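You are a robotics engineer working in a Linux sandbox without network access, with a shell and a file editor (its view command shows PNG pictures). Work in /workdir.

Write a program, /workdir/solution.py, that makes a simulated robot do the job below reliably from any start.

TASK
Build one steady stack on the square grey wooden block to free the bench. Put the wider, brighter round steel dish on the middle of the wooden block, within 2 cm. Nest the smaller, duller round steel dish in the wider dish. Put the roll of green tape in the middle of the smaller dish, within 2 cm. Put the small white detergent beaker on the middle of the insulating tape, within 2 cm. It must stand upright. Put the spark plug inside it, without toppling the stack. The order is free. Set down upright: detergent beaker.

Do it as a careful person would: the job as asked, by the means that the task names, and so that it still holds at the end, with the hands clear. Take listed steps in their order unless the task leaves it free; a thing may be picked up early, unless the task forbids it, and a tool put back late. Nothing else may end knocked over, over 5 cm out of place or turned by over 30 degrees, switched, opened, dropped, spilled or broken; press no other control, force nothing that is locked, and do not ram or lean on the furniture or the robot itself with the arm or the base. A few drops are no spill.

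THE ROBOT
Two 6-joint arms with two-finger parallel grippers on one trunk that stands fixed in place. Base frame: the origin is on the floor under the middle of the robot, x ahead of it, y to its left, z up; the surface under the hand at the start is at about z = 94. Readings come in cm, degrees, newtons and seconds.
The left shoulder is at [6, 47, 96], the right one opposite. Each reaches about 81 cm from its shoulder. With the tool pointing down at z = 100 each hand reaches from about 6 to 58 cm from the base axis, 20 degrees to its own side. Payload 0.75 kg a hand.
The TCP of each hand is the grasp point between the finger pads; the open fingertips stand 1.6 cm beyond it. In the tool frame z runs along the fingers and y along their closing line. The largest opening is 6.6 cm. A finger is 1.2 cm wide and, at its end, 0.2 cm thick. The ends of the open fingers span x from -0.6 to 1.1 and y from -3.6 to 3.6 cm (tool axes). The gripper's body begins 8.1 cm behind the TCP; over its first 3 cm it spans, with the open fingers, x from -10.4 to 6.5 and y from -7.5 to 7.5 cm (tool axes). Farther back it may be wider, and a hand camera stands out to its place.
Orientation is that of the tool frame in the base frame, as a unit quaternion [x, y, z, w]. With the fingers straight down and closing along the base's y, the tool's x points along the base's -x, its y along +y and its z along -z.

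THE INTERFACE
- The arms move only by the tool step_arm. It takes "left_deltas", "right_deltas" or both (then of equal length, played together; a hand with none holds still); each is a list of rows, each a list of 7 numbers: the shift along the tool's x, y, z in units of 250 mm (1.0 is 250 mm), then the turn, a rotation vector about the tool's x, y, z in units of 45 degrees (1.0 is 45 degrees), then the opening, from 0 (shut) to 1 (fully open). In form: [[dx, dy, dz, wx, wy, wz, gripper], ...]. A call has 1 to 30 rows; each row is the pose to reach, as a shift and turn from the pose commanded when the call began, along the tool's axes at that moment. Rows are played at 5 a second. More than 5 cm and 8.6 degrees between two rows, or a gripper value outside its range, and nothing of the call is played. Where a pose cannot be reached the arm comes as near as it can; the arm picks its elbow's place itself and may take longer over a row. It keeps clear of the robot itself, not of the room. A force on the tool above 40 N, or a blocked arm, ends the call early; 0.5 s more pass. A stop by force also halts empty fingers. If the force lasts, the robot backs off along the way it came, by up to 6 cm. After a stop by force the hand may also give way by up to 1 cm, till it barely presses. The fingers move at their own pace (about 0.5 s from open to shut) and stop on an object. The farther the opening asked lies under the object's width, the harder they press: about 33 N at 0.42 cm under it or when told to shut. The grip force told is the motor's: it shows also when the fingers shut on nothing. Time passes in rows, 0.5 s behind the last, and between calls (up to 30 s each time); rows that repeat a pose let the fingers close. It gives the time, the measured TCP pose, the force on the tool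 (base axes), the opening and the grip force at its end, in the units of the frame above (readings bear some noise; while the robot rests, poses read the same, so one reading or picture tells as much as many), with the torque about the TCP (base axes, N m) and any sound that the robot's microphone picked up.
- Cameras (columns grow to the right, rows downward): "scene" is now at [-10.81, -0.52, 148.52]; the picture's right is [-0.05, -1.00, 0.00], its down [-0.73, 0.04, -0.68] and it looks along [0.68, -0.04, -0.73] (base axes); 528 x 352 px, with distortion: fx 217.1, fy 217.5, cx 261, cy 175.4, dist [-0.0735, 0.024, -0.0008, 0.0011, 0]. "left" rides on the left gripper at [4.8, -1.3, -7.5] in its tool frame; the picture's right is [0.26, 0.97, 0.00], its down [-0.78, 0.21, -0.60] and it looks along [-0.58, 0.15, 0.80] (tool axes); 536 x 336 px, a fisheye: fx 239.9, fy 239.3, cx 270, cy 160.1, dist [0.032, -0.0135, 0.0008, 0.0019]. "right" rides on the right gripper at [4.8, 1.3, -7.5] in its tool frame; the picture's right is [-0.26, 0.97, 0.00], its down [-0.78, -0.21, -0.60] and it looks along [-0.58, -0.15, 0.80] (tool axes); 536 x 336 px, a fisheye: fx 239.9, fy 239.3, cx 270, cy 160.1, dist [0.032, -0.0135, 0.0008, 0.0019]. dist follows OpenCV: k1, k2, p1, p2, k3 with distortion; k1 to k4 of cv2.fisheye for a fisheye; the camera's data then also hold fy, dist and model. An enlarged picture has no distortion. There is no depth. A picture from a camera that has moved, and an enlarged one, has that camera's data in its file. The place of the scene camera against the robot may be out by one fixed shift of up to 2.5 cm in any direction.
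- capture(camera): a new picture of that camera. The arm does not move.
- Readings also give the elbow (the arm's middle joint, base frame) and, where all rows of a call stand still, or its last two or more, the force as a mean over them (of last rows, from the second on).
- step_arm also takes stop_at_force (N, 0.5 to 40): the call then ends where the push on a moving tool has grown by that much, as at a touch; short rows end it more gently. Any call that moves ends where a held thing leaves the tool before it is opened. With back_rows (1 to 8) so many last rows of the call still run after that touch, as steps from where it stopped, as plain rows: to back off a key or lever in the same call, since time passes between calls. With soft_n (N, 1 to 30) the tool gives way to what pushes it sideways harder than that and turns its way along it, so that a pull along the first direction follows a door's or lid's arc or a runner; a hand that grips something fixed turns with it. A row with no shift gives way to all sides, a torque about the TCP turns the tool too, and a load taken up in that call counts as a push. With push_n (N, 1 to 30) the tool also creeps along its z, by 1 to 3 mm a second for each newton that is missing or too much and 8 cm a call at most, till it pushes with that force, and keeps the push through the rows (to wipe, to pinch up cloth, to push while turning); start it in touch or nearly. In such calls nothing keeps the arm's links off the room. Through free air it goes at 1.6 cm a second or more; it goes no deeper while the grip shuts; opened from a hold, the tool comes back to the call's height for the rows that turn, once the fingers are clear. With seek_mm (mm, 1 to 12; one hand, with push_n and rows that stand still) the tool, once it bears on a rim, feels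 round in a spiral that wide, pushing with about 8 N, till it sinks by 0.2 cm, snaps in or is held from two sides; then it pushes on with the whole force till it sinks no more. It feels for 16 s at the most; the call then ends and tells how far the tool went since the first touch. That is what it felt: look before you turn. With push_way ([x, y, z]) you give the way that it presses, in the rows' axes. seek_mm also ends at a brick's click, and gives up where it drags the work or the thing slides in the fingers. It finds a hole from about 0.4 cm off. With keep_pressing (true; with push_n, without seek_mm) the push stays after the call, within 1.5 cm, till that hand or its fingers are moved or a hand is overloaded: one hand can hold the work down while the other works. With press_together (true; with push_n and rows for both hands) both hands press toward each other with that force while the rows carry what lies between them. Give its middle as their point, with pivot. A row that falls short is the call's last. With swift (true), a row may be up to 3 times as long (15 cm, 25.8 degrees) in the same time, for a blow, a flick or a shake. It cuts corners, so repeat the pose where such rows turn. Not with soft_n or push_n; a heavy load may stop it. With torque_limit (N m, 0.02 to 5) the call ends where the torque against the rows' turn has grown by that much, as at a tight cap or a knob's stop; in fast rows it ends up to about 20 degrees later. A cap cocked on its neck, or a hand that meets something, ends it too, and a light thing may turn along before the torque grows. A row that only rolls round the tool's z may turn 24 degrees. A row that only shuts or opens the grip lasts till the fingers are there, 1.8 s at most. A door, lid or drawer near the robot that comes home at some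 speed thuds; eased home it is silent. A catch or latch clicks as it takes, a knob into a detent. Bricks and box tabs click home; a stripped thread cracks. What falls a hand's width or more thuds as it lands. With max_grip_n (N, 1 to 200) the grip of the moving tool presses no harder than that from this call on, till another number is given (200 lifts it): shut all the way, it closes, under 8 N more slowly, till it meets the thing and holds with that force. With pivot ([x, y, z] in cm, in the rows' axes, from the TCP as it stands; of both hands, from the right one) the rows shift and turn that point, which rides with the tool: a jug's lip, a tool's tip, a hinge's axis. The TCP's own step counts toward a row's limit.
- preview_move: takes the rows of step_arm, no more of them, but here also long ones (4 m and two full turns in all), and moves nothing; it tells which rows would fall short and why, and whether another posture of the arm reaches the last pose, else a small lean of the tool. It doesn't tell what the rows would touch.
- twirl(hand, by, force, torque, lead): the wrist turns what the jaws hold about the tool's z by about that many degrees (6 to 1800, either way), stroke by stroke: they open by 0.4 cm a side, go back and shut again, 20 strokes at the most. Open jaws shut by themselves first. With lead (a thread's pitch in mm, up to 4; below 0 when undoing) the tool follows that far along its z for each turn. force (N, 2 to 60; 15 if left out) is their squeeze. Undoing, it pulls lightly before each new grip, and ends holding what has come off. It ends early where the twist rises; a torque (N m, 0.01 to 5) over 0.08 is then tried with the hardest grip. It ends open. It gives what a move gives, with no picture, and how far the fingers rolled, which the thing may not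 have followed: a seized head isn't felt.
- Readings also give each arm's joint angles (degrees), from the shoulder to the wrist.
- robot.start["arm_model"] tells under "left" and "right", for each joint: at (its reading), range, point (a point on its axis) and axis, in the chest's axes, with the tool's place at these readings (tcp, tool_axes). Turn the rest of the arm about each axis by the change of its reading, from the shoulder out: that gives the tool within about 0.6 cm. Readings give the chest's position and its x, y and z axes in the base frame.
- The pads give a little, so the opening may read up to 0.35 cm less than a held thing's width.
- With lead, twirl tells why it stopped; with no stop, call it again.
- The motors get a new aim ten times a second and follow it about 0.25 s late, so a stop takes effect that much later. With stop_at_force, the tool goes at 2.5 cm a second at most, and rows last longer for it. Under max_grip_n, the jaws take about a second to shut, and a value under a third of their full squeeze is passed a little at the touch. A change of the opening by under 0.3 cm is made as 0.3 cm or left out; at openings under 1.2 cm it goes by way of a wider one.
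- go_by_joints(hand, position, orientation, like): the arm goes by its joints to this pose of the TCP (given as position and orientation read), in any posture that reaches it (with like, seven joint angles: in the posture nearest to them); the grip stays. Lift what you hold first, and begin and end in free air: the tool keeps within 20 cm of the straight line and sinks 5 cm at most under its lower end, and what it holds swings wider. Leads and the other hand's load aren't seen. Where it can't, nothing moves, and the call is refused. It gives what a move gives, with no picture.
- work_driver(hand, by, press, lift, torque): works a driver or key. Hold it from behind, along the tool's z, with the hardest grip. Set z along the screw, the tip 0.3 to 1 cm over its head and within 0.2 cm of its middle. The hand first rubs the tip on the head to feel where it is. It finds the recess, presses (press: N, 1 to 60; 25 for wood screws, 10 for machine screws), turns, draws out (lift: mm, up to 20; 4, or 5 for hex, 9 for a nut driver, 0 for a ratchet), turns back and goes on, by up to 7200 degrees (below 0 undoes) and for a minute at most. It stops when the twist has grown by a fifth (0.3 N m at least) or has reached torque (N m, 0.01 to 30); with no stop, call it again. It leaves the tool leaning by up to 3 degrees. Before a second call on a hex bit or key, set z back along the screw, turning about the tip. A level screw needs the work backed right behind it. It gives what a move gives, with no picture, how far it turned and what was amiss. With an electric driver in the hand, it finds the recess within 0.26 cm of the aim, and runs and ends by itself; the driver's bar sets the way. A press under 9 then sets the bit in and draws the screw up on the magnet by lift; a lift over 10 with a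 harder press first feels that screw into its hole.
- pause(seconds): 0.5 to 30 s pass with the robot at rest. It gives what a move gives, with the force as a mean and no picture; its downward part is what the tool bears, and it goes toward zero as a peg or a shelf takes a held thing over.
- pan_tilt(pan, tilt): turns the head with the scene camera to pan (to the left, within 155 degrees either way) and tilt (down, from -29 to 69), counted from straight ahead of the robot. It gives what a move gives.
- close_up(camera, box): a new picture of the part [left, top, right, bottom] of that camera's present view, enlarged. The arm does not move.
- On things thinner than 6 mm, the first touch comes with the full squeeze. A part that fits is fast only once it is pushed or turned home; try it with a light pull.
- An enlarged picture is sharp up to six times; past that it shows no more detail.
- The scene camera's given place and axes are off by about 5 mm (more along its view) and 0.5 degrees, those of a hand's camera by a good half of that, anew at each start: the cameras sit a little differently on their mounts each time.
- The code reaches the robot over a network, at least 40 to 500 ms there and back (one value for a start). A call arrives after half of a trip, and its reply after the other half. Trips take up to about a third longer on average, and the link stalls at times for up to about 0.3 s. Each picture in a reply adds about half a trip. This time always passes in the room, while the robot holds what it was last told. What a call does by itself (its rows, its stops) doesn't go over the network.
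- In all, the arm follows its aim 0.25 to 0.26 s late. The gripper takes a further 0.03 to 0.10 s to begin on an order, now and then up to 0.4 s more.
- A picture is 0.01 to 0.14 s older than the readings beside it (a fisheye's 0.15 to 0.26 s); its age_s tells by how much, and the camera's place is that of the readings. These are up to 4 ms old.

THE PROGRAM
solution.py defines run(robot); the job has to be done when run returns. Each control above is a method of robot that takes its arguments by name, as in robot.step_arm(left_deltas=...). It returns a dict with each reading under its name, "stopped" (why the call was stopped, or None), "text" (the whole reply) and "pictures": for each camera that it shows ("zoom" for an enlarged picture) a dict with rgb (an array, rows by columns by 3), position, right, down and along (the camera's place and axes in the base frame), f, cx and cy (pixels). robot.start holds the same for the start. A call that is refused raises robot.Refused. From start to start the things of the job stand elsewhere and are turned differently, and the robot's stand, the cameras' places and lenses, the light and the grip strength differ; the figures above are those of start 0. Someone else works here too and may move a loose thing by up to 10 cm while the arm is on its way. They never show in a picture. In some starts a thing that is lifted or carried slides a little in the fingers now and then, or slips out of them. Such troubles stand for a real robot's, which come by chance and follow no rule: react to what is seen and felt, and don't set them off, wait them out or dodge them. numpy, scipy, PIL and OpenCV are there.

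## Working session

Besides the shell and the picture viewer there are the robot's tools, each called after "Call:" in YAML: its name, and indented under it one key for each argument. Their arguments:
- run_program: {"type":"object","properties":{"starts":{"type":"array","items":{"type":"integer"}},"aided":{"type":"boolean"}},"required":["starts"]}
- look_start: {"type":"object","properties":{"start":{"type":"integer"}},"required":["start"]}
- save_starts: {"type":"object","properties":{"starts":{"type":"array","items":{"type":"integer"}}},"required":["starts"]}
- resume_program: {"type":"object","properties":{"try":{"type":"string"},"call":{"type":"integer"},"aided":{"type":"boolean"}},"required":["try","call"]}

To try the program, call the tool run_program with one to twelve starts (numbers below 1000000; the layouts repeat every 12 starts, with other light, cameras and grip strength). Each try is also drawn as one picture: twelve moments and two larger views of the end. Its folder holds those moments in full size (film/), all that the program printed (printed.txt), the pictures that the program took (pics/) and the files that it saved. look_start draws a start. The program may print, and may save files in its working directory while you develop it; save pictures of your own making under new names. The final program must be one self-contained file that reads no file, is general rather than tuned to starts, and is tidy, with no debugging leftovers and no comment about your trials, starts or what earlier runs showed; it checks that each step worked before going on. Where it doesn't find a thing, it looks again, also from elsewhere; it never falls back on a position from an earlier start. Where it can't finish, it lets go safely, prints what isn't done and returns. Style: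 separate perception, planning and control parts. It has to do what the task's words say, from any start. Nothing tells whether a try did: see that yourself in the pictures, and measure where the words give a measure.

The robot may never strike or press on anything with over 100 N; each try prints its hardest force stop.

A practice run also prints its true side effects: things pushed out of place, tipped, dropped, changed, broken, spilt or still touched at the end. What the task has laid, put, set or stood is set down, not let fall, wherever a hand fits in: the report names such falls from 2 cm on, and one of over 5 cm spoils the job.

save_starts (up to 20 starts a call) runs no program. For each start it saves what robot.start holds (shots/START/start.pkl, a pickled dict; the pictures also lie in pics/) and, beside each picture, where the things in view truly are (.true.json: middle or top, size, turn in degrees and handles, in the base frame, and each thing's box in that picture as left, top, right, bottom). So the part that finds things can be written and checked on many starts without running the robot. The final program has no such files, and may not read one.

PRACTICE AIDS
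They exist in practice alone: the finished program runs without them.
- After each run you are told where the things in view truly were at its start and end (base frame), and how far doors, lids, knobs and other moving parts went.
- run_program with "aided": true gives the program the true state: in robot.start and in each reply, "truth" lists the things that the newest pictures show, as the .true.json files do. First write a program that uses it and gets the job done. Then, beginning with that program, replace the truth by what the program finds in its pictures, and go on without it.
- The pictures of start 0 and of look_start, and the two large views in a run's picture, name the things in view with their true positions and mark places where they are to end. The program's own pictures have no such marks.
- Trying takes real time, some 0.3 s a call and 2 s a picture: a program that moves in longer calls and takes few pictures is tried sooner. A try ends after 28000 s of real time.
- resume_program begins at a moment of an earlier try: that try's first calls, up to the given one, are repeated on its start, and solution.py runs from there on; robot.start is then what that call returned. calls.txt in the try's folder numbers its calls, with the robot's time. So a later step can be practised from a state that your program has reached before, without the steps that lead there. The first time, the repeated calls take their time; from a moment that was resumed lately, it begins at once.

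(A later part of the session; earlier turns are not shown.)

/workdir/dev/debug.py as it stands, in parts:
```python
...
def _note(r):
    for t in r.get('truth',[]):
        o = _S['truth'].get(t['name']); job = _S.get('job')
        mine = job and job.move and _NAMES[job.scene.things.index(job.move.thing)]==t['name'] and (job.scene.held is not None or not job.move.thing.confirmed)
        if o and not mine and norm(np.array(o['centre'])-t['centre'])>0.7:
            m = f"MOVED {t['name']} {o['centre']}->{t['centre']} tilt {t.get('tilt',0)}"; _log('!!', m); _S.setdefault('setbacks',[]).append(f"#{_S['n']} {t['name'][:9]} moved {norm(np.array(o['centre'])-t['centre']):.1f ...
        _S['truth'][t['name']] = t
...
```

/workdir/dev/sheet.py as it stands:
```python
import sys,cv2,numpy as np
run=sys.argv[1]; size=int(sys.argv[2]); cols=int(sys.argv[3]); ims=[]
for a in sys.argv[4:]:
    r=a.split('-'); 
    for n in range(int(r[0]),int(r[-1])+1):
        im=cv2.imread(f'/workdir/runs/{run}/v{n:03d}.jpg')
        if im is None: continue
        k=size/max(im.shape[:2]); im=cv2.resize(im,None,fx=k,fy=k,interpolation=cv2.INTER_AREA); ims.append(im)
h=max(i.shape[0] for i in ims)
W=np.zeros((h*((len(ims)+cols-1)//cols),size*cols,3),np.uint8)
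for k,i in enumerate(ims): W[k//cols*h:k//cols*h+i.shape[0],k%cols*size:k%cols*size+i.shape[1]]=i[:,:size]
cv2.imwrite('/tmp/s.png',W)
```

Call:
run_program:
  starts: [0,1,2,3]
  aided: true

```text
start 0: the program ran to its end; ended at 113 s after 58 calls; force stops 0; side effects: oil dish is still touched; picture: runs/009_start0/film.png
truly, at the start (base frame, cm): steel parts dish middle [31.8, -31.6, 96.1], turned -92.0 degrees; wood offcut middle [30.5, -10.7, 96.5], turned -29.0 degrees; oil dish middle [32.4, 22.2, 95.7], turned 130.0 degrees; insulating tape middle [48.5, -2.8, 94.9], turned -160.0 degrees; beaker of detergent middle [46.7, -12.6, 97.8], turned 141.0 degrees; spark plug middle [39.3, 8.2, 95.2], turned 154.0 degrees; oiling brush middle [51.9, -31.5, 94.7], turned 90.0 degrees; steel wash tray middle [62.5, -30.5, 97.7], turned -90.0 degrees
truly, at the end (base frame, cm): steel parts dish middle [31.0, -10.8, 101.1], turned 8.0 degrees; wood offcut middle [30.5, -10.7, 96.5], turned -29.0 degrees; oil dish middle [32.5, 22.6, 105.8], turned 128.0 degrees; insulating tape middle [48.5, -2.8, 94.9], turned -160.0 degrees; beaker of detergent middle [46.7, -12.6, 97.8], turned 141.0 degrees; spark plug middle [39.3, 8.2, 95.2], turned 154.0 degrees; oiling brush middle [51.9, -31.5, 94.7], turned 90.0 degrees; empty clutch basket middle [59.0, -51.5, 96.6], turned -90.0 degrees; cork-lined clutch plate middle [58.0, -64.0, 94.2], turned -60.0 degrees; steel wash tray middle [62.5, -30.5, 97.7], turned -90.0 degrees; hardwood board middle [68.5, 10.2, 94.6], turned -90.0 degrees; red rag middle [70.7, 13.1, 95.7], its own corners [[57.2, 16.9, 95.3], [64.6, 3.8, 95.3], [82.4, 5.3, 95.3], [72.2, 23.0, 95.3]], 54% lying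 open
ion.py", line 1048, in best_place
    return costs.min(), poses[costs.argmin()]
           ~~~~~~~~~^^
    return umr_minimum(a, axis, None, out, keepdims, initial, where)
ValueError: zero-size array to reduction operation minimum which has no identity

real 210 s, 15 looks; #15 the small dish cannot be set down as it is held

start 1: the program ran to its end; ended at 49 s after 19 calls; force stops 0; side effects: none; picture: runs/009_start1/film.png
truly, at the start (base frame, cm): steel parts dish middle [40.1, -12.3, 96.1], turned -167.0 degrees; wood offcut middle [37.8, 21.5, 96.5], turned -174.0 degrees; oil dish middle [42.6, 38.5, 95.7], turned 113.0 degrees; insulating tape middle [50.1, 17.0, 94.9], turned -9.0 degrees; beaker of detergent middle [47.4, 6.7, 97.8], turned 86.0 degrees; spark plug middle [54.0, 34.2, 95.2], turned -90.0 degrees; plastic water pitcher middle [42.5, -71.5, 103.3], turned 0.0 degrees; cork-lined clutch plate middle [63.0, -39.0, 94.2], turned -60.0 degrees; cork-lined clutch plate middle [64.0, -50.5, 94.2], turned -78.0 degrees; empty clutch basket middle [64.0, -26.5, 96.6], turned -90.0 degrees
truly, at the end (base frame, cm): steel parts dish middle [45.6, -6.8, 96.1], turned -168.0 degrees; wood offcut middle [37.8, 21.5, 96.5], turned -174.0 degrees; oil dish middle [42.6, 38.5, 95.7], turned 113.0 degrees; insulating tape middle [50.1, 17.0, 94.9], turned -9.0 degrees; beaker of detergent middle [47.4, 6.7, 97.8], turned 86.0 degrees; spark plug middle [54.0, 34.2, 95.2], turned -90.0 degrees; oiling brush middle [56.9, -6.5, 94.7], turned 90.0 degrees; plastic water pitcher middle [42.5, -71.5, 103.3], turned 0.0 degrees; steel wash tray middle [67.5, -5.5, 97.7], turned -90.0 degrees; empty clutch basket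 middle [64.0, -26.5, 96.6], turned -90.0 degrees; cork-lined clutch plate middle [63.0, -39.0, 94.2], turned -60.0 degrees; cork-lined clutch plate middle [64.0, -50.5, 94.2], turned -78.0 degrees
ion.py", line 1048, in best_place
    return costs.min(), poses[costs.argmin()]
           ~~~~~~~~~^^
    return umr_minimum(a, axis, None, out, keepdims, initial, where)
ValueError: zero-size array to reduction operation minimum which has no identity

real 108 s, 5 looks; #0 cork-line moved 11.5; #0 cork-line moved 11.5; #0 cork-line moved 11.5; #0 cork-line moved 11.5; #0 cork-line moved 11.5; #0 cork-line moved 11.5; #0 cork-line moved 11.5; #0 cork-line moved 11.5

start 2: the program ran to its end; ended at 312 s after 151 calls; force stops 0; side effects: none; picture: runs/009_start2/film.png
truly, at the start (base frame, cm): steel parts dish middle [35.8, -49.8, 96.1], turned 42.0 degrees; wood offcut middle [31.6, -19.0, 96.5], turned 37.0 degrees; oil dish middle [39.5, 4.2, 95.7], turned 150.0 degrees; insulating tape middle [45.3, -22.5, 94.9], turned 96.0 degrees; beaker of detergent middle [45.9, -30.8, 97.8], turned -94.0 degrees; spark plug middle [46.5, -10.9, 95.2], turned 104.0 degrees; oiling brush middle [51.9, -51.5, 94.7], turned 90.0 degrees
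truly, at the end (base frame, cm): steel parts dish middle [31.6, -18.7, 101.1], turned 131.0 degrees; wood offcut middle [31.6, -19.0, 96.5], turned 37.0 degrees; oil dish middle [31.7, -18.9, 102.1], turned 0.0 degrees; insulating tape middle [31.7, -19.0, 101.7], turned 72.0 degrees; beaker of detergent middle [31.6, -18.8, 106.5], turned -49.0 degrees; spark plug middle [32.2, -18.4, 106.7], turned 30.0 degrees; oiling brush middle [51.9, -51.5, 94.7], turned 90.0 degrees; steel wash tray middle [62.5, -50.5, 97.7], turned -90.0 degrees; empty clutch basket middle [59.0, -71.5, 96.6], turned -90.0 degrees
The stack is complete.
real 649 s, 47 looks; #3 lost spark plug; #38 spark plu moved 6.5; #39 lost spark plug

start 3: the program ran to its end; ended at 318 s after 164 calls; force stops 0; side effects: none; picture: runs/009_start3/film.png
truly, at the start (base frame, cm): steel parts dish middle [42.9, -12.0, 96.1], turned -17.0 degrees; wood offcut middle [40.3, 12.6, 96.5], turned -10.0 degrees; oil dish middle [48.4, 38.9, 95.7], turned -157.0 degrees; insulating tape middle [54.1, 24.5, 94.9], turned -108.0 degrees; beaker of detergent middle [54.5, 13.7, 97.8], turned 98.0 degrees; spark plug middle [59.0, 34.2, 95.2], turned -90.0 degrees; plastic water pitcher middle [47.5, -71.5, 103.3], turned 0.0 degrees; cork-lined clutch plate middle [68.0, -39.0, 94.2], turned -60.0 degrees; cork-lined clutch plate middle [69.0, -50.5, 94.2], turned -78.0 degrees
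truly, at the end (base frame, cm): steel parts dish middle [40.5, 12.7, 101.1], turned -6.0 degrees; wood offcut middle [40.3, 12.5, 96.5], turned -9.0 degrees; oil dish middle [40.4, 12.7, 102.1], turned -95.0 degrees; insulating tape middle [40.4, 12.6, 101.7], turned -146.0 degrees; beaker of detergent middle [40.5, 12.7, 106.5], turned 87.0 degrees; spark plug middle [40.9, 12.8, 106.6], turned -17.0 degrees; plastic water pitcher middle [47.5, -71.5, 103.3], turned 0.0 degrees
The stack is complete.
real 653 s, 46 looks; #0 cork-line moved 11.5; #0 cork-line moved 11.5; #0 cork-line moved 11.5; #0 cork-line moved 11.5; #0 cork-line moved 11.5; #0 cork-line moved 11.5; #0 cork-line moved 11.5; #0 cork-line moved 11.5
```

```bash
cd /workdir && sed -i "s/        if o and not mine and/        if o and t['name'] in _NAMES and not mine and/" dev/debug.py; grep -v '^  c' runs/009_start1/log.txt | cut -c1-150 | grep -v cork | head -60; echo; grep -n -A12 'pick small' runs/009_start0/log.txt | cut -c1-170; tail -32 runs/009_start0/log.txt | head -12 | cut -c1-170; python3 dev/sheet.py 009_start1 400 4 2-5; cp /tmp/s.png /tmp/a.png;  python3 dev/sheet.py 009_start0 400 4 12-15; python3 -c "
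import cv2,numpy as np; cv2.imwrite('/tmp/s.png',np.vstack([cv2.imread('/tmp/a.png'),cv2.imread('/tmp/s.png')]))"
```

```text
   ? wooden block rests1 z94 score 0.59 at [37.94 23.16 94.  ] err[ 0.14  1.66 -0.  ] tilt0/0 1.8s
   ? wide dish rests1 z94 score 0.89 at [40.53 -9.96 94.  ] err[0.43 2.34 0.  ] tilt0/0 0.7s
   ? small dish rests1 z94 score 0.75 at [42.61 40.   94.  ] err[0.01 1.5  0.05] tilt0/0 1.2s
   ? tape rests1 z94 score 0.96 at [50.34 18.98 94.  ] err[0.24 1.98 0.05] tilt0/0 1.5s
   ? beaker rests1 z94 score 0.94 at [47.81  8.79 94.  ] err[ 0.41  2.09 -0.05] tilt0/0 1.5s
   ? spark plug rests1 z94 score 0.37 at [54.72 36.3  95.16] err[ 0.72  2.1  -0.04] tilt90/0 11.0s
   ? spark plug rests1 z94 score 0.59 at [53.92 36.04 95.16] err[-0.08  1.84 -0.04] tilt90/0 9.6s
#1 scan 
     wooden block [38.15 23.27 94.  ] 0.57 err[ 0.35  1.77 -0.  ] tilt0/0 
     wide dish [ 40.35 -10.03  94.  ] 0.92 err[0.25 2.27 0.  ] tilt0/0 
     small dish [42.39 40.03 94.  ] 0.76 err[-0.21  1.53  0.05] tilt0/0 
     tape [50.07 18.96 94.  ] 0.96 err[-0.03  1.96  0.05] tilt0/0 
     beaker [47.59  8.77 94.  ] 0.94 err[ 0.19  2.07 -0.05] tilt0/0 
     spark plug [53.83 36.03 95.16] 0.58 err[-0.17  1.83 -0.04] tilt90/0
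  mount left [ 0.32 -0.34 -0.35]
#2 look c10 2.0s bias [ 0.    0.    0.16 -1.22 -0.06 -1.54]
     + wooden 0.97@1.00 err[-0.04  0.18 -0.  ] tilt0/0
     + small  0.66@0.67 err[-0.29  0.02  0.05] tilt0/0
     + tape 0.92@0.93 err[-0.08  0.27  0.05] tilt0/0
     + beaker 0.94@0.52 err[ 0.2   0.19 -0.05] tilt0/0
     + spark  0.51@1.00 err[-0.33  0.22 -0.04] tilt90/0
  mount right [ 0.07 -0.21 -0.18]
#3 look c13 1.9s bias [ 0.85  0.39 -0.35 -1.99 -1.01  2.32]
     + wide d 0.81@1.00 err[0.04 0.43 0.  ] tilt0/0
     + beaker 0.87@0.76 err[ 0.2   0.16 -0.05] tilt0/0
== pick wide dish left OnTop cost 0.4 q [ -60.   50.   39.   -9.   67. -115.] grasp [-6.45  3.06  3.62] [ 0.13 -0.41 -0.9 ]
!! MOVED steel parts dish [40.1, -12.3, 96.1]->[44.4, -8.0, 96.1] tilt 0
#4 look c16 2.2s bias [-0.06 -0.04  0.13 -0.86 -0.53 -1.65]
     + wide d 0.92@0.69 err[-4.19 -3.9   0.  ] tilt0/0
!! MOVED steel parts dish [44.4, -8.0, 96.1]->[45.6, -6.8, 96.1] tilt 0
#5 look c18 1.3s bias [-0.06 -0.04  0.13 -0.86 -0.53 -1.65]
     - wide d 0.08@0.57 err[-5.39 -5.1   0.  ] tilt0/0
   ? wide dish rests1 z94 score 0.20 at [ 36.51 -18.46  94.  ] err[ -9.09 -11.66  -0.  ] tilt0/0 0.5s
   ? wide dish rests3 z94 score 0.93 at [ 36.37 -20.35  96.32] err[ -7.57 -13.54   1.51] tilt52/0 2.4s
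!! setback something has moved at the wide dish
Traceback (most recent call last):
  File "solution.py", line 1711, in run
    try: _run(robot)
         ~~~~^^^^^^^
  File "solution.py", line 1596, in run
    Job(robot).run()
    ~~~~~~~~~~~~~~^^
  File "solution.py", line 1608, in <lambda>
    old = getattr(cls, name); setattr(cls, name, lambda *a, **k: f(old, *a, **k))
                                                                 ~^^^^^^^^^^^^^^
  File "solution.py", line 1702, in _
    _S['job'] = self; return old(self)
                             ~~~^^^^^^
  File "solution.py", line 1582, in run
    if not self.advance():
           ~~~~~~~~~~~~^^
  File "solution.py", line 1551, in advance
    move = self.next_move(stacked)
  File "solution.py", line 1530, in next_move
    else self.planner.move(thing, self.goals[thing]))
         ~~~~~~~~~~~~~~~~~^^^^^^^^^^^^^^^^^^^^^^^^^^
  File "solution.py", line 1089, in move
    moves.append(self.direct(thing, self.aside(thing, goal)))
                 ~~~~~~~~~~~^^^^^^^^^^^^^^^^^^^^^^^^^^^^^^^^
  File "solution.py", line 1060, in direct

91:== pick small dish left OnTop cost 2.5 q [-27.   1. 107. -19.  70. -45.] grasp [0.64 6.24 3.48] [-0.17 -0.19 -0.97]
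92-  c47 t94 r to [ 29.4  -46.83 116.41] miss [-0.42 -0.2   0.54] 1.8 F[11.  1. 10.] w2.04 trail [-0.8  0.6  0.3  0.6 -0.3 -0.8] 
93-  c48 t97 l to [ 30.77  29.34 103.28] miss [ 0.05 -0.03 -0.15] 0.4 F[ 1. -0.  6.] w2.19 trail [-0.1 -0.7  0.3  0.4 -0.7  0.2] 
94-#13 look c49 1.3s bias [ 0.11 -0.19 -0.22  2.48  0.97 -2.47]
95-     + small  0.73@0.70 err[-0.11 -0.3   0.05] tilt0/0
96-  c50 t99 l to [ 30.69  28.61 100.38] miss [ 0.09  0.06 -0.07] 0.4 F[1. 2. 6.] w2.19 trail [ 0.2 -0.3 -0.1  0.4 -0.1 -0.1] 
97-#14 look c51 1.5s bias [ 0.11 -0.19 -0.05  2.61  1.77 -2.49]
98-     + small  0.61@0.70 err[-0.11 -0.31  0.05] tilt0/0
99-  c52 t102 l to [30.65 28.49 99.89] miss [-0.    0.07 -0.15] 0.6 F[14. -4.  2.] w2.19 trail [ 0.   1.4 -0.1  0.7  0.1 -0.3] 
100-  c53 t104 l to [30.43 27.88 97.47] miss [ 0.05  0.06 -0.11] 0.1 F[2. 1. 7.] w2.19 trail [ 0.2 -0.3 -0.   0.5 -0.1 -0. ] 
101-  c54 grip (0.0, 40.0) w0.24 f34.0 moved [-0.05 -0.1  -0.01] F[-0.  0.  7.] 
102-  c55 t108 l to [ 30.43  27.84 101.36] miss [ 0.19  0.05 -0.07] 0.6 F[ 2. -2. -9.] w0.24 trail [-0.1  1.5  0.9  0.2 -0.4  0.3] 
103-#15 look c56 1.2s bias [ 0.11 -0.19 -0.05  2.61  1.77 -2.49]
         ~~~~^^^^^^^
  File "solution.py", line 1596, in run
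    Job(robot).run()
    ~~~~~~~~~~~~~~^^
  File "solution.py", line 1608, in <lambda>
    old = getattr(cls, name); setattr(cls, name, lambda *a, **k: f(old, *a, **k))
                                                                 ~^^^^^^^^^^^^^^
  File "solution.py", line 1702, in _
    _S['job'] = self; return old(self)
                             ~~~^^^^^^
  File "solution.py", line 1582, in run
    if not self.advance():
```

View /tmp/s.png

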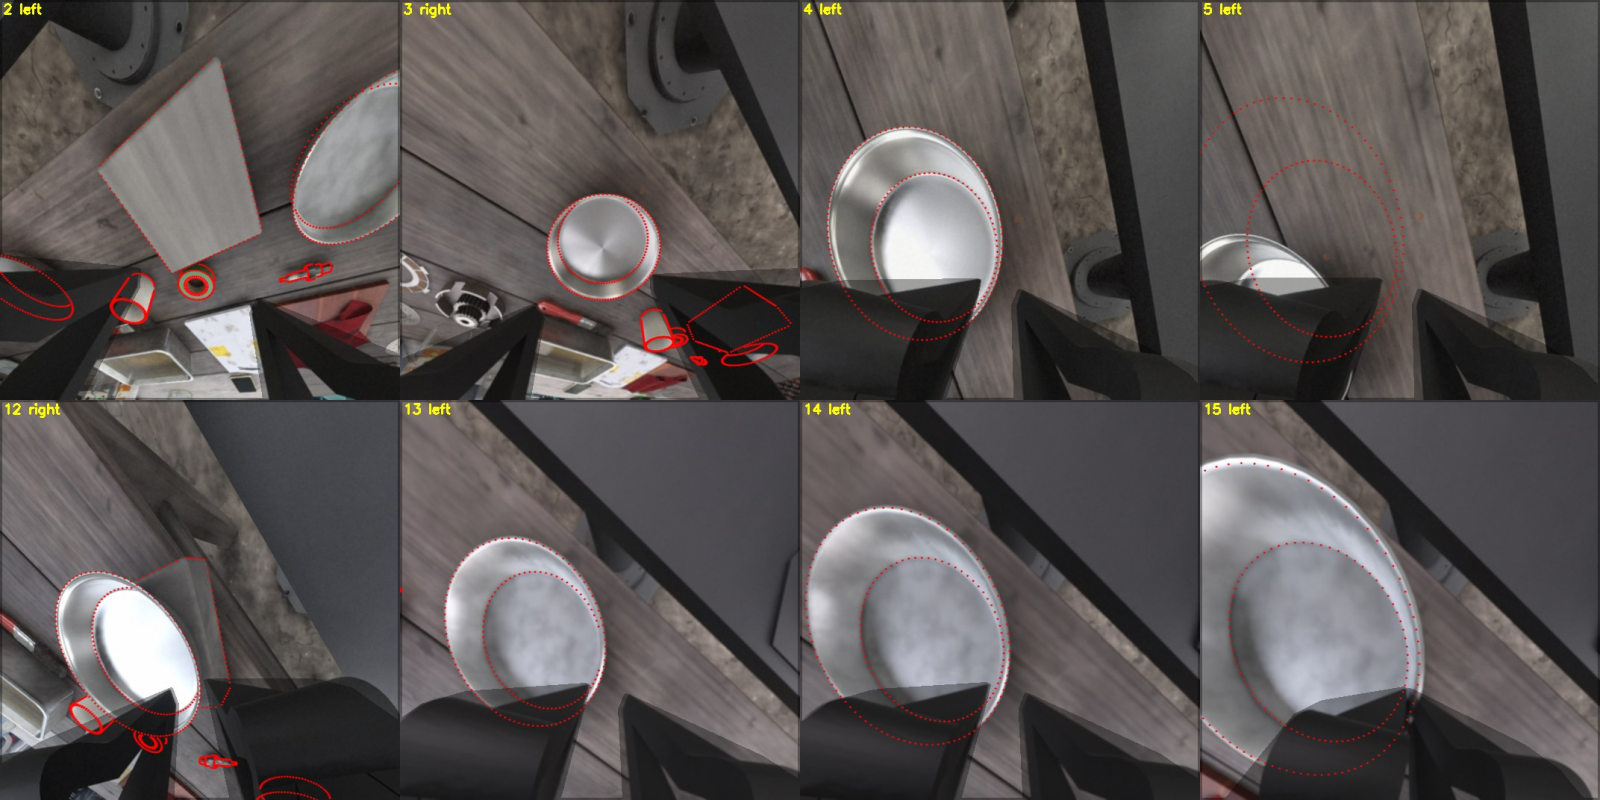

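```bash
cd /workdir && grep -A3 '#15 look' runs/009_start0/log.txt | cut -c1-170;  grep -h '^     H' runs/009_start[023]/log.txt runs/007*/log.txt | cut -c1-140; grep -h '?' runs/009_start[023]/log.txt | grep spark
```

```text
#15 look c56 1.2s bias [ 0.11 -0.19 -0.05  2.61  1.77 -2.49]
     H small  0.75@0.53 err[-0.03 -0.56 -0.32] tilt3/2 grasp [0.96 6.1  3.72] [-0.19 -0.14 -0.97]
== place small dish OnTop
!! setback the small dish cannot be set down as it is held
     H wide d 0.90@0.41 err[-0.26  0.23  0.25] tilt4/4 grasp [0.43 6.89 4.19] [-0.02 -0.35 -0.94]
     H wide d 0.84@0.42 err[-0.76  0.12  0.05] tilt1/1 grasp [0.39 6.85 4.25] [-0.03 -0.36 -0.93]
     H wide d 0.87@0.43 err[-0.76 -0.03  0.01] tilt1/2 grasp [0.41 6.91 4.32] [-0.02 -0.36 -0.93]
     H wide d 0.81@0.43 err[-0.75 -0.09 -0.17] tilt2/1 grasp [0.41 6.99 4.5 ] [ 0.01 -0.35 -0.94]
     H wide d 0.88@0.43 err[-0.67 -0.13 -0.22] tilt2/1 grasp [0.46 7.07 4.51] [-0.02 -0.36 -0.93]
     H small  0.75@0.53 err[-0.03 -0.56 -0.32] tilt3/2 grasp [0.96 6.1  3.72] [-0.19 -0.14 -0.97]
     H wide d 0.86@0.52 err[-0.33  0.04  0.02] tilt4/6 grasp [-0.15  7.15  3.91] [-0.02 -0.34 -0.94]
     H wide d 0.89@0.52 err[-0.39 -0.02  0.07] tilt1/1 grasp [-0.15  7.1   4.12] [-0.   -0.33 -0.94]
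     H wide d 0.90@0.52 err[-0.4   0.02  0.11] tilt0/2 grasp [-0.16  7.19  4.11] [ 0.   -0.33 -0.94]
     H wide d 0.90@0.52 err[-0.33  0.05 -0.08] tilt1/1 grasp [-0.19  7.21  4.15] [ 0.   -0.33 -0.94]
     H small  0.74@0.48 err[-0.05  0.41 -0.19] tilt2/3 grasp [-4.97 -3.95  3.52] [ 0.12  0.1  -0.99]
     H small  0.87@0.47 err[ 0.06 -0.02  0.12] tilt3/5 grasp [-4.87 -3.86  3.34] [ 0.13  0.1  -0.99]
     H small  0.84@0.47 err[ 0.03 -0.02  0.1 ] tilt0/3 grasp [-4.83 -3.81  3.32] [ 0.13  0.09 -0.99]
     H small  0.84@0.48 err[-0.03 -0.02 -0.11] tilt1/3 grasp [-4.86 -3.86  3.28] [ 0.14  0.1  -0.99]
     H tape 0.85@0.56 err[-0.21 -0.1   0.01] tilt0/0 grasp [1.91 1.54 2.16] [-0.01  0.   -1.  ]
     H tape 0.85@0.54 err[-0.   -0.05  0.05] tilt1/1 grasp [1.88 1.53 2.23] [-0.01  0.01 -1.  ]
     H tape 0.81@0.54 err[ 0.03 -0.1  -0.01] tilt0/1 grasp [1.91 1.58 2.15] [-0.01  0.   -1.  ]
     H tape 0.78@0.55 err[-0.07  0.02 -0.02] tilt0/1 grasp [1.89 1.55 2.16] [-0.01  0.01 -1.  ]
     H beaker 0.90@0.71 err[-0.27 -0.11 -0.04] tilt0/0 grasp [ 0.09 -0.03  6.59] [ 0.25 -0.43 -0.87]
     H beaker 0.84@0.70 err[-0.1  -0.09 -0.03] tilt0/0 grasp [ 0.11 -0.04  6.62] [ 0.25 -0.44 -0.86]
     H beaker 0.83@0.71 err[-0.06 -0.07  0.05] tilt0/0 grasp [ 0.08 -0.02  6.63] [ 0.25 -0.44 -0.86]
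     H beaker 0.81@0.71 err[ 0.08 -0.07 -0.01] tilt1/0 grasp [ 0.07 -0.03  6.64] [ 0.25 -0.44 -0.86]
     H spark  0.61@0.81 err[-0.07 -0.09 -0.1 ] tilt88/2 grasp [-0.68 -0.19 -0.25] [0.96 0.17 0.24]
     H spark  0.65@0.81 err[-0.04 -0.83  0.32] tilt91/5 grasp [-0.72 -0.17 -0.29] [0.95 0.17 0.24]
     H spark  0.66@0.81 err[ 0.05 -0.85  0.36] tilt90/5 grasp [-0.73 -0.17 -0.27] [0.95 0.17 0.25]
     H spark  0.65@0.79 err[ 0.03 -0.85  0.34] tilt90/4 grasp [-0.69 -0.18 -0.29] [0.95 0.17 0.26]
     H spark  0.70@0.85 err[-0.23 -0.51  0.15] tilt90/90 grasp [-0.61  0.04  2.95] [ 0.88  0.   -0.47]
     H spark  0.73@0.85 err[ 0.04 -0.04  0.21] tilt21/91 grasp [-0.59  0.04  2.98] [ 0.87 -0.   -0.49]
     H spark  0.63@0.75 err[-0.05  0.04  0.19] tilt21/91 grasp [-0.58  0.07  2.98] [ 0.87 -0.01 -0.49]
     H spark  0.73@0.51 err[-0.16 -0.05  0.3 ] tilt22/91 grasp [-0.52  0.07  2.97] [ 0.87 -0.01 -0.49]
     H wide d 0.95@0.36 err[-0.24  0.05  0.04] tilt2/2 grasp [-6.93  1.85  4.11] [ 0.17 -0.44 -0.88]
     H wide d 0.85@0.37 err[-0.23 -0.07 -0.06] tilt0/1 grasp [-6.89  1.9   4.19] [ 0.18 -0.44 -0.88]
     H wide d 0.76@0.45 err[-0.61  0.    0.11] tilt2/1 grasp [-6.84  1.88  4.32] [ 0.2  -0.42 -0.89]
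     H wide d 0.86@0.42 err[-0.41 -0.02  0.04] tilt0/1 grasp [-7.01  1.93  4.42] [ 0.19 -0.42 -0.89]
     H small  0.79@0.49 err[-0.27 -0.32  0.07] tilt1/1 grasp [-2.96  5.58  3.47] [ 0.07 -0.19 -0.98]
     H small  0.76@0.49 err[-0.37  0.46  0.21] tilt1/1 grasp [-2.98  5.64  3.38] [ 0.07 -0.2  -0.98]
     H small  0.70@0.53 err[-0.38  0.18  0.16] tilt1/1 grasp [-2.99  5.67  3.62] [ 0.08 -0.2  -0.98]
     H small  0.73@0.52 err[-0.35  0.04  0.11] tilt2/2 grasp [-2.94  5.69  3.72] [ 0.08 -0.2  -0.98]
     H small  0.72@0.52 err[-0.3   0.04  0.09] tilt0/2 grasp [-2.92  5.71  3.74] [ 0.07 -0.2  -0.98]
     H tape 0.85@0.58 err[-0.45 -0.18 -0.02] tilt1/0 grasp [-1.07  1.95  1.73] [-0.02 -0.01 -1.  ]
     H tape 0.84@0.60 err[-0.46  0.12  0.17] tilt3/3 grasp [-1.01  1.96  1.9 ] [-0.03  0.02 -1.  ]
     H tape 0.80@0.58 err[-0.35  0.04  0.24] tilt0/1 grasp [-1.07  1.92  1.97] [-0.03  0.02 -1.  ]
     H tape 0.84@0.58 err[-0.43  0.08  0.52] tilt1/0 grasp [-1.05  1.95  1.96] [-0.03  0.02 -1.  ]
     H tape 0.84@0.57 err[-0.46  0.05  0.39] tilt2/1 grasp [-1.07  1.95  1.94] [-0.02  0.02 -1.  ]
     H beaker 0.80@0.71 err[-0.53  0.13  0.06] tilt3/3 grasp [-0.06  0.13  5.99] [-0.1  -0.48 -0.87]
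     H beaker 0.78@0.72 err[-0.87  0.03  0.28] tilt2/1 grasp [-0.02  0.18  6.09] [-0.09 -0.5  -0.86]
     H beaker 0.80@0.72 err[-0.77  0.11  0.32] tilt1/2 grasp [-0.02  0.16  5.98] [-0.09 -0.48 -0.87]
     H beaker 0.81@0.71 err[-0.73  0.11  0.32] tilt0/3 grasp [-0.06  0.18  6.02] [-0.09 -0.48 -0.87]
     H spark  0.73@0.89 err[-0.33 -0.35 -0.12] tilt91/0 grasp [-0.68 -0.23  3.09] [ 0.93  0.17 -0.32]
     H spark  0.71@0.88 err[-0.77  0.05  0.12] tilt22/68 grasp [-0.75 -0.16  3.19] [ 0.93  0.16 -0.34]
     H spark  0.68@0.82 err[-0.8   0.01  0.32] tilt21/69 grasp [-0.72 -0.19  3.1 ] [ 0.92  0.16 -0.35]
     H spark  0.67@0.57 err[-0.9   0.04  0.43] tilt20/69 grasp [-0.72 -0.23  3.09] [ 0.92  0.16 -0.35]
     H spark  0.71@0.52 err[-0.91  0.01  0.43] tilt22/67 grasp [-0.78 -0.24  3.16] [ 0.92  0.16 -0.35]
     H wide d 0.63@0.45 err[ 0.36  0.76 -0.09] tilt3/4 grasp [-6.35  3.23  4.2 ] [ 0.28 -0.17 -0.94]
     H wide d 0.66@0.47 err[ 0.42  0.8  -0.25] tilt0/1 grasp [-6.41  3.27  4.31] [ 0.28 -0.17 -0.94]
     H wide d 0.81@0.46 err[ 0.18  0.7  -0.21] tilt0/1 grasp [-6.47  3.26  4.35] [ 0.28 -0.17 -0.95]
     H wide d 0.88@0.46 err[ 0.29  0.59 -0.23] tilt0/1 grasp [-6.48  3.32  4.41] [ 0.28 -0.17 -0.95]
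     H small  0.60@0.48 err[-0.21  0.36  0.04] tilt0/0 grasp [-1.45  6.17  3.53] [ 0.03 -0.19 -0.98]
     H small  0.18@0.47 err[0.07 1.44 0.37] tilt0/2 grasp [-1.45  6.17  3.43] [ 0.03 -0.21 -0.98]
     H small  0.39@0.50 err[-0.07  1.21  0.21] tilt1/3 grasp [-1.39  6.22  3.49] [ 0.02 -0.21 -0.98]
     H small  0.74@0.49 err[-0.03  0.99  0.23] tilt0/1 grasp [-1.38  6.18  3.5 ] [ 0.02 -0.21 -0.98]
     H tape 0.87@0.58 err[-0.07  0.66 -0.08] tilt1/1 grasp [0.83 2.18 2.04] [-0.01  0.01 -1.  ]
     H tape 0.27@0.58 err[0.32 0.56 0.02] tilt1/1 grasp [0.8  2.13 2.13] [-0.01  0.01 -1.  ]
     H tape 0.25@0.59 err[ 0.11  0.64 -0.13] tilt0/1 grasp [0.84 2.17 2.16] [-0.01  0.01 -1.  ]
     H tape 0.75@0.59 err[0.21 0.75 0.07] tilt1/2 grasp [0.85 2.16 2.12] [-0.01  0.01 -1.  ]
     H beaker 0.95@0.78 err[-0.09  0.54  0.  ] tilt1/0 grasp [0.18 0.95 5.46] [-0.13 -0.63 -0.76]
     H beaker 0.42@0.77 err[0.02 0.63 0.02] tilt1/0 grasp [0.24 0.97 5.48] [-0.12 -0.64 -0.76]
     H beaker 0.35@0.78 err[-0.04  0.44  0.06] tilt0/1 grasp [0.19 0.96 5.49] [-0.12 -0.64 -0.76]
     H beaker 0.30@0.77 err[0.13 0.72 0.04] tilt1/1 grasp [0.2  0.96 5.45] [-0.12 -0.64 -0.76]
     H wide d 0.84@0.54 err[-0.37 -0.25 -0.17] tilt4/4 grasp [-2.89  6.51  3.79] [ 0.15 -0.3  -0.94]
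     H wide d 0.76@0.52 err[-0.37 -0.32  0.03] tilt1/1 grasp [-2.92  6.4   3.73] [ 0.17 -0.3  -0.94]
     H wide d 0.80@0.54 err[-0.37 -0.27 -0.14] tilt1/0 grasp [-2.83  6.51  3.79] [ 0.16 -0.31 -0.94]
     H wide d 0.74@0.53 err[-0.29 -0.25 -0.06] tilt1/1 grasp [-2.9   6.41  3.76] [ 0.18 -0.3  -0.94]
     H small  0.75@0.55 err[-0.13 -0.43 -0.1 ] tilt0/1 grasp [0.37 6.41 3.7 ] [-0.01 -0.2  -0.98]
     H small  0.26@0.55 err[-0.61  0.05 -0.08] tilt0/1 grasp [0.29 6.42 3.72] [-0.   -0.2  -0.98]
     H small  0.55@0.55 err[-0.74 -0.37 -0.24] tilt1/1 grasp [0.38 6.52 3.95] [-0.01 -0.19 -0.98]
     H small  0.76@0.54 err[-0.88 -0.25 -0.41] tilt1/2 grasp [0.48 6.53 4.09] [-0.02 -0.18 -0.98]
     H tape 0.89@0.57 err[-0.47 -0.22 -0.04] tilt0/0 grasp [ 2.17 -0.74  2.09] [-0.03 -0.17 -0.99]
     H tape 0.54@0.57 err[-0.77 -0.14 -0.05] tilt1/0 grasp [ 2.18 -0.82  2.16] [-0.03 -0.16 -0.99]
     H tape 0.43@0.56 err[-0.89 -0.11  0.06] tilt0/1 grasp [ 2.2  -0.74  2.17] [-0.02 -0.16 -0.99]
     H tape 0.74@0.57 err[-0.75 -0.06  0.03] tilt0/1 grasp [ 2.21 -0.79  2.22] [-0.03 -0.16 -0.99]
     H beaker 0.53@0.77 err[-0.86 -0.28 -0.13] tilt0/0 grasp [0.59 0.69 6.36] [-0.31 -0.38 -0.87]
     H beaker 0.57@0.77 err[-0.88 -0.16  0.01] tilt0/1 grasp [0.61 0.68 6.43] [-0.3  -0.38 -0.87]
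     H beaker 0.44@0.81 err[-1.01 -0.14  0.06] tilt0/2 grasp [0.62 0.7  6.43] [-0.3  -0.38 -0.87]
     H beaker 0.45@0.76 err[-0.63 -0.2   0.03] tilt0/1 grasp [0.61 0.71 6.39] [-0.3  -0.38 -0.87]
     H spark  0.55@0.74 err[-0.38 -0.2   0.05] tilt90/1 grasp [-0.69 -0.15  2.36] [ 0.93  0.16 -0.33]
     H spark  0.28@0.83 err[-0.81 -0.39 -0.83] tilt27/61 grasp [-0.65 -0.1   2.58] [ 0.94  0.17 -0.31]
     H spark  0.37@0.72 err[-0.91 -0.3  -0.25] tilt26/65 grasp [-0.72 -0.07  2.61] [ 0.94  0.16 -0.3 ]
     H spark  0.65@0.44 err[-1.   -0.39 -0.07] tilt27/65 grasp [-0.69 -0.01  2.63] [ 0.94  0.16 -0.29]
   ? spark plug rests1 z94 score 0.61 at [37.73  6.43 95.16] err[-1.57 -1.77 -0.04] tilt90/0 11.7s
   ? spark plug rests1 z94 score 0.52 at [ 45.59 -10.4   95.16] err[-0.91  0.5  -0.04] tilt90/0 12.8s
   ? spark plug rests1 z94 score 0.47 at [ 46.41 -11.    95.16] err[-0.09 -0.1  -0.04] tilt90/0 4.1s
   ? spark plug rests1 z94 score 0.57 at [ 40.65 -39.    95.16] err[-0.55 -0.5   0.16] tilt90/90 4.5s
   ? spark plug rests1 z99 score 0.35 at [ 26.76 -25.97 100.16] err[-14.44  12.53   5.16] tilt90/90 1.6s
   ? spark plug rests1 z100 score 0.12 at [ 28.42 -22.74 101.64] err[-12.78  15.76   6.64] tilt90/90 0.5s
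   ? spark plug rests1 z101 score 0.10 at [ 27.43 -20.01 101.87] err[-13.77  18.49   6.87] tilt90/90 0.8s
   ? spark plug rests1 z103 score 0.09 at [ 32.39 -21.59 103.91] err[-8.81 16.91  8.91] tilt90/90 0.4s
   ? spark plug rests1 z103 score 0.02 at [ 30.45 -20.37 104.39] err[-10.75  18.13   9.39] tilt90/90 0.3s
   ? spark plug rests1 z94 score 0.40 at [60.73 34.4  95.16] err[ 1.73  0.2  -0.04] tilt90/0 13.8s
   ? spark plug rests1 z94 score 0.43 at [60.83 34.47 95.16] err[ 1.83  0.27 -0.04] tilt90/0 9.0s
   ? spark plug rests1 z94 score 0.44 at [59.29 33.83 95.16] err[ 0.29 -0.37 -0.04] tilt90/0 4.1s
   ? spark plug rests1 z94 score 0.36 at [58.84 34.17 95.16] err[-0.16 -0.03 -0.04] tilt90/0 3.9s
   ? spark plug rests1 z94 score 0.29 at [26.61 14.33 95.16] err[-32.39 -19.87  -0.04] tilt90/0 3.7s
   ? spark plug rests1 z94 score 0.39 at [59.88 34.36 95.16] err[ 0.88  0.16 -0.04] tilt90/0 6.1s
   ? spark plug rests1 z99 score 0.21 at [ 34.65  18.64 100.16] err[-24.35 -15.56   4.96] tilt90/0 1.8s
   ? spark plug rests1 z101 score 0.15 at [ 39.15  17.84 102.27] err[-19.85 -16.36   7.07] tilt90/0 1.0s
   ? spark plug rests1 z94 score 0.39 at [60.87 34.79 95.16] err[ 1.87  0.59 -0.04] tilt90/0 5.4s
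   ? spark plug rests1 z99 score 0.25 at [ 31.82  12.28 100.15] err[-27.18 -21.92   4.95] tilt90/0 1.8s
   ? spark plug rests1 z101 score 0.14 at [ 37.63  15.95 102.27] err[-21.37 -18.25   7.07] tilt90/0 1.0s
   ? spark plug rests1 z94 score 0.46 at [61.36 34.33 95.16] err[ 2.36  0.13 -0.04] tilt90/0 4.2s
   ? spark plug rests1 z99 score 0.30 at [ 32.96  14.8  100.15] err[-26.04 -19.4    4.95] tilt90/0 2.0s
   ? spark plug rests1 z100 score 0.05 at [ 43.64  18.47 101.62] err[-15.36 -15.73   6.42] tilt90/0 0.3s
   ? spark plug rests1 z101 score 0.09 at [ 40.11  17.59 102.27] err[-18.89 -16.61   7.07] tilt90/0 1.2s
   ? spark plug rests1 z94 score 0.62 at [58.95 33.99 95.16] err[-0.05 -0.21 -0.04] tilt90/0 2.6s
```

```bash
cd /workdir && for r in 009_start0 009_start2 009_start3; do awk '/== place wide/{f=1} /== pick small/{f=0} f' runs/$r/log.txt | grep -E '#|wood' | cut -c1-100; done; grep -B8 -A6 'MOVED spark' runs/009_start2/log.txt | cut -c1-200; python3 dev/sheet.py 009_start2 380 5 38-47; cp /tmp/s.png /tmp/a.png;  python3 dev/sheet.py 009_start3 380 5 42-46; python3 -c "
import cv2,numpy as np; cv2.imwrite('/tmp/s.png',np.vstack([cv2.imread('/tmp/a.png'),cv2.imread('/tmp/s.png')]))"
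```

```text
#8 look c30 2.1s bias [-0.21  0.1  -0.04 -0.68 -0.39 -0.97]
     + wooden 0.52@0.73 err[-0.29 -0.33 -0.  ] tilt0/0
#9 look c34 1.9s bias [-0.19  0.1  -0.07 -0.76 -0.22 -0.88]
     + wooden 0.46@0.65 err[-0.3  -0.35 -0.  ] tilt0/0
#10 look c38 2.0s bias [-0.19  0.08 -0.05 -0.65 -0.23 -0.84]
     + wooden 0.46@0.64 err[-0.32 -0.34 -0.  ] tilt0/0
#11 look c42 2.0s bias [-0.18  0.09 -0.05 -0.62 -0.34 -0.84]
     + wooden 0.44@0.65 err[-0.32 -0.35 -0.  ] tilt0/0
#12 look c46 1.6s bias [-0.15  0.17  0.15 -0.66 -0.88 -0.77]
     + wooden 0.81@0.36 err[-0.26 -0.24 -0.  ] tilt0/0
#7 look c27 1.8s bias [-0.11 -0.12  0.11  0.86  1.03 -0.95]
     + wooden 0.49@0.76 err[-0.27 -0.05 -0.  ] tilt0/0
#8 look c31 2.1s bias [-0.13 -0.09  0.1   0.85  1.1  -1.07]
     + wooden 0.48@0.68 err[-0.23 -0.05 -0.  ] tilt0/0
#9 look c34 1.6s bias [-0.13 -0.17  0.03  1.81  1.78 -0.96]
     + wooden 0.47@0.66 err[-0.28  0.   -0.  ] tilt0/0
#10 look c38 1.8s bias [-0.07 -0.35  0.07  1.85  1.59 -0.85]
     + wooden 0.90@0.37 err[-0.22 -0.04 -0.  ] tilt0/0
#8 look c32 1.6s bias [-0.05 -0.42  0.21  1.14 -0.45 -3.82]
     + wooden 0.24@1.00 err[-0.48  0.13 -0.  ] tilt0/0
#9 look c35 1.3s bias [-0.09 -0.46  0.21  0.96 -0.32 -3.72]
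     + wooden 0.30@0.93 err[-0.42  0.12 -0.  ] tilt0/0
#10 look c38 1.4s bias [-0.12 -0.47  0.2   0.9  -0.15 -3.69]
     + wooden 0.30@0.81 err[-0.4   0.11 -0.  ] tilt0/0
#11 look c42 1.3s bias [-0.21 -0.41  0.26  1.41 -0.29 -3.25]
     + wooden 0.87@0.57 err[-0.42  0.1  -0.  ] tilt0/0
#37 look c120 2.0s bias [-0.16 -0.67  0.2   2.93  1.2  -0.95]
     H spark  0.65@0.79 err[ 0.03 -0.85  0.34] tilt90/4 grasp [-0.69 -0.18 -0.29] [0.95 0.17 0.26]
  c121 t242 r to [ 38.68 -39.32  95.72] miss [ 0.03 -0.05  0.47] 0.4 F[ 1.  2. 18.] w1.89 trail [-0.1 -0.7 -0.5  0.2  0.3 -0.3] 
  c122 grip (1.7999999999999998,) w1.93 f4.3 moved [-0.04  0.01  0.03] F[2. 1. 1.] 
  c123 t247 r to [ 39.39 -38.01 102.02] miss [-0.09  0.1   0.07] 0.8 F[ -2.  -2. -10.] w1.93 trail [-0.2  1.2  0.9  0.2 -0.8  0.3] 
#38 look c124 1.8s bias [-0.16 -0.67  0.2   2.93  1.2  -0.95]
     - spark  0.19@0.95 err[-0.63 -2.3  -5.94] tilt90/4
  c125 t251 r to [ 30.76 -42.06 115.19] miss [-0.46 -0.05  0.3 ] 1.2 F[ 1.  1. -9.] w6.58 trail [-0.1  0.7  1.4  0.2 -1.  -0.5] 
!! MOVED spark plug [39.2, -37.3, 101.1]->[41.2, -38.5, 95.0] tilt 90
#39 look c126 1.8s bias [-0.18 -0.61  0.22  2.99  1.41 -0.34]
     + wooden 0.83@0.36 err[-0.29 -0.06 -0.  ] tilt0/0
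     - wide d 0.27@0.12 err[-0.09 -0.01  0.08] tilt1/0
     + tape 0.90@0.23 err[-0.19 -0.07  0.1 ] tilt1/0
     - spark  0.20@1.00 err[-2.63 -1.1   0.16] tilt90/90
!! lost spark plug
```

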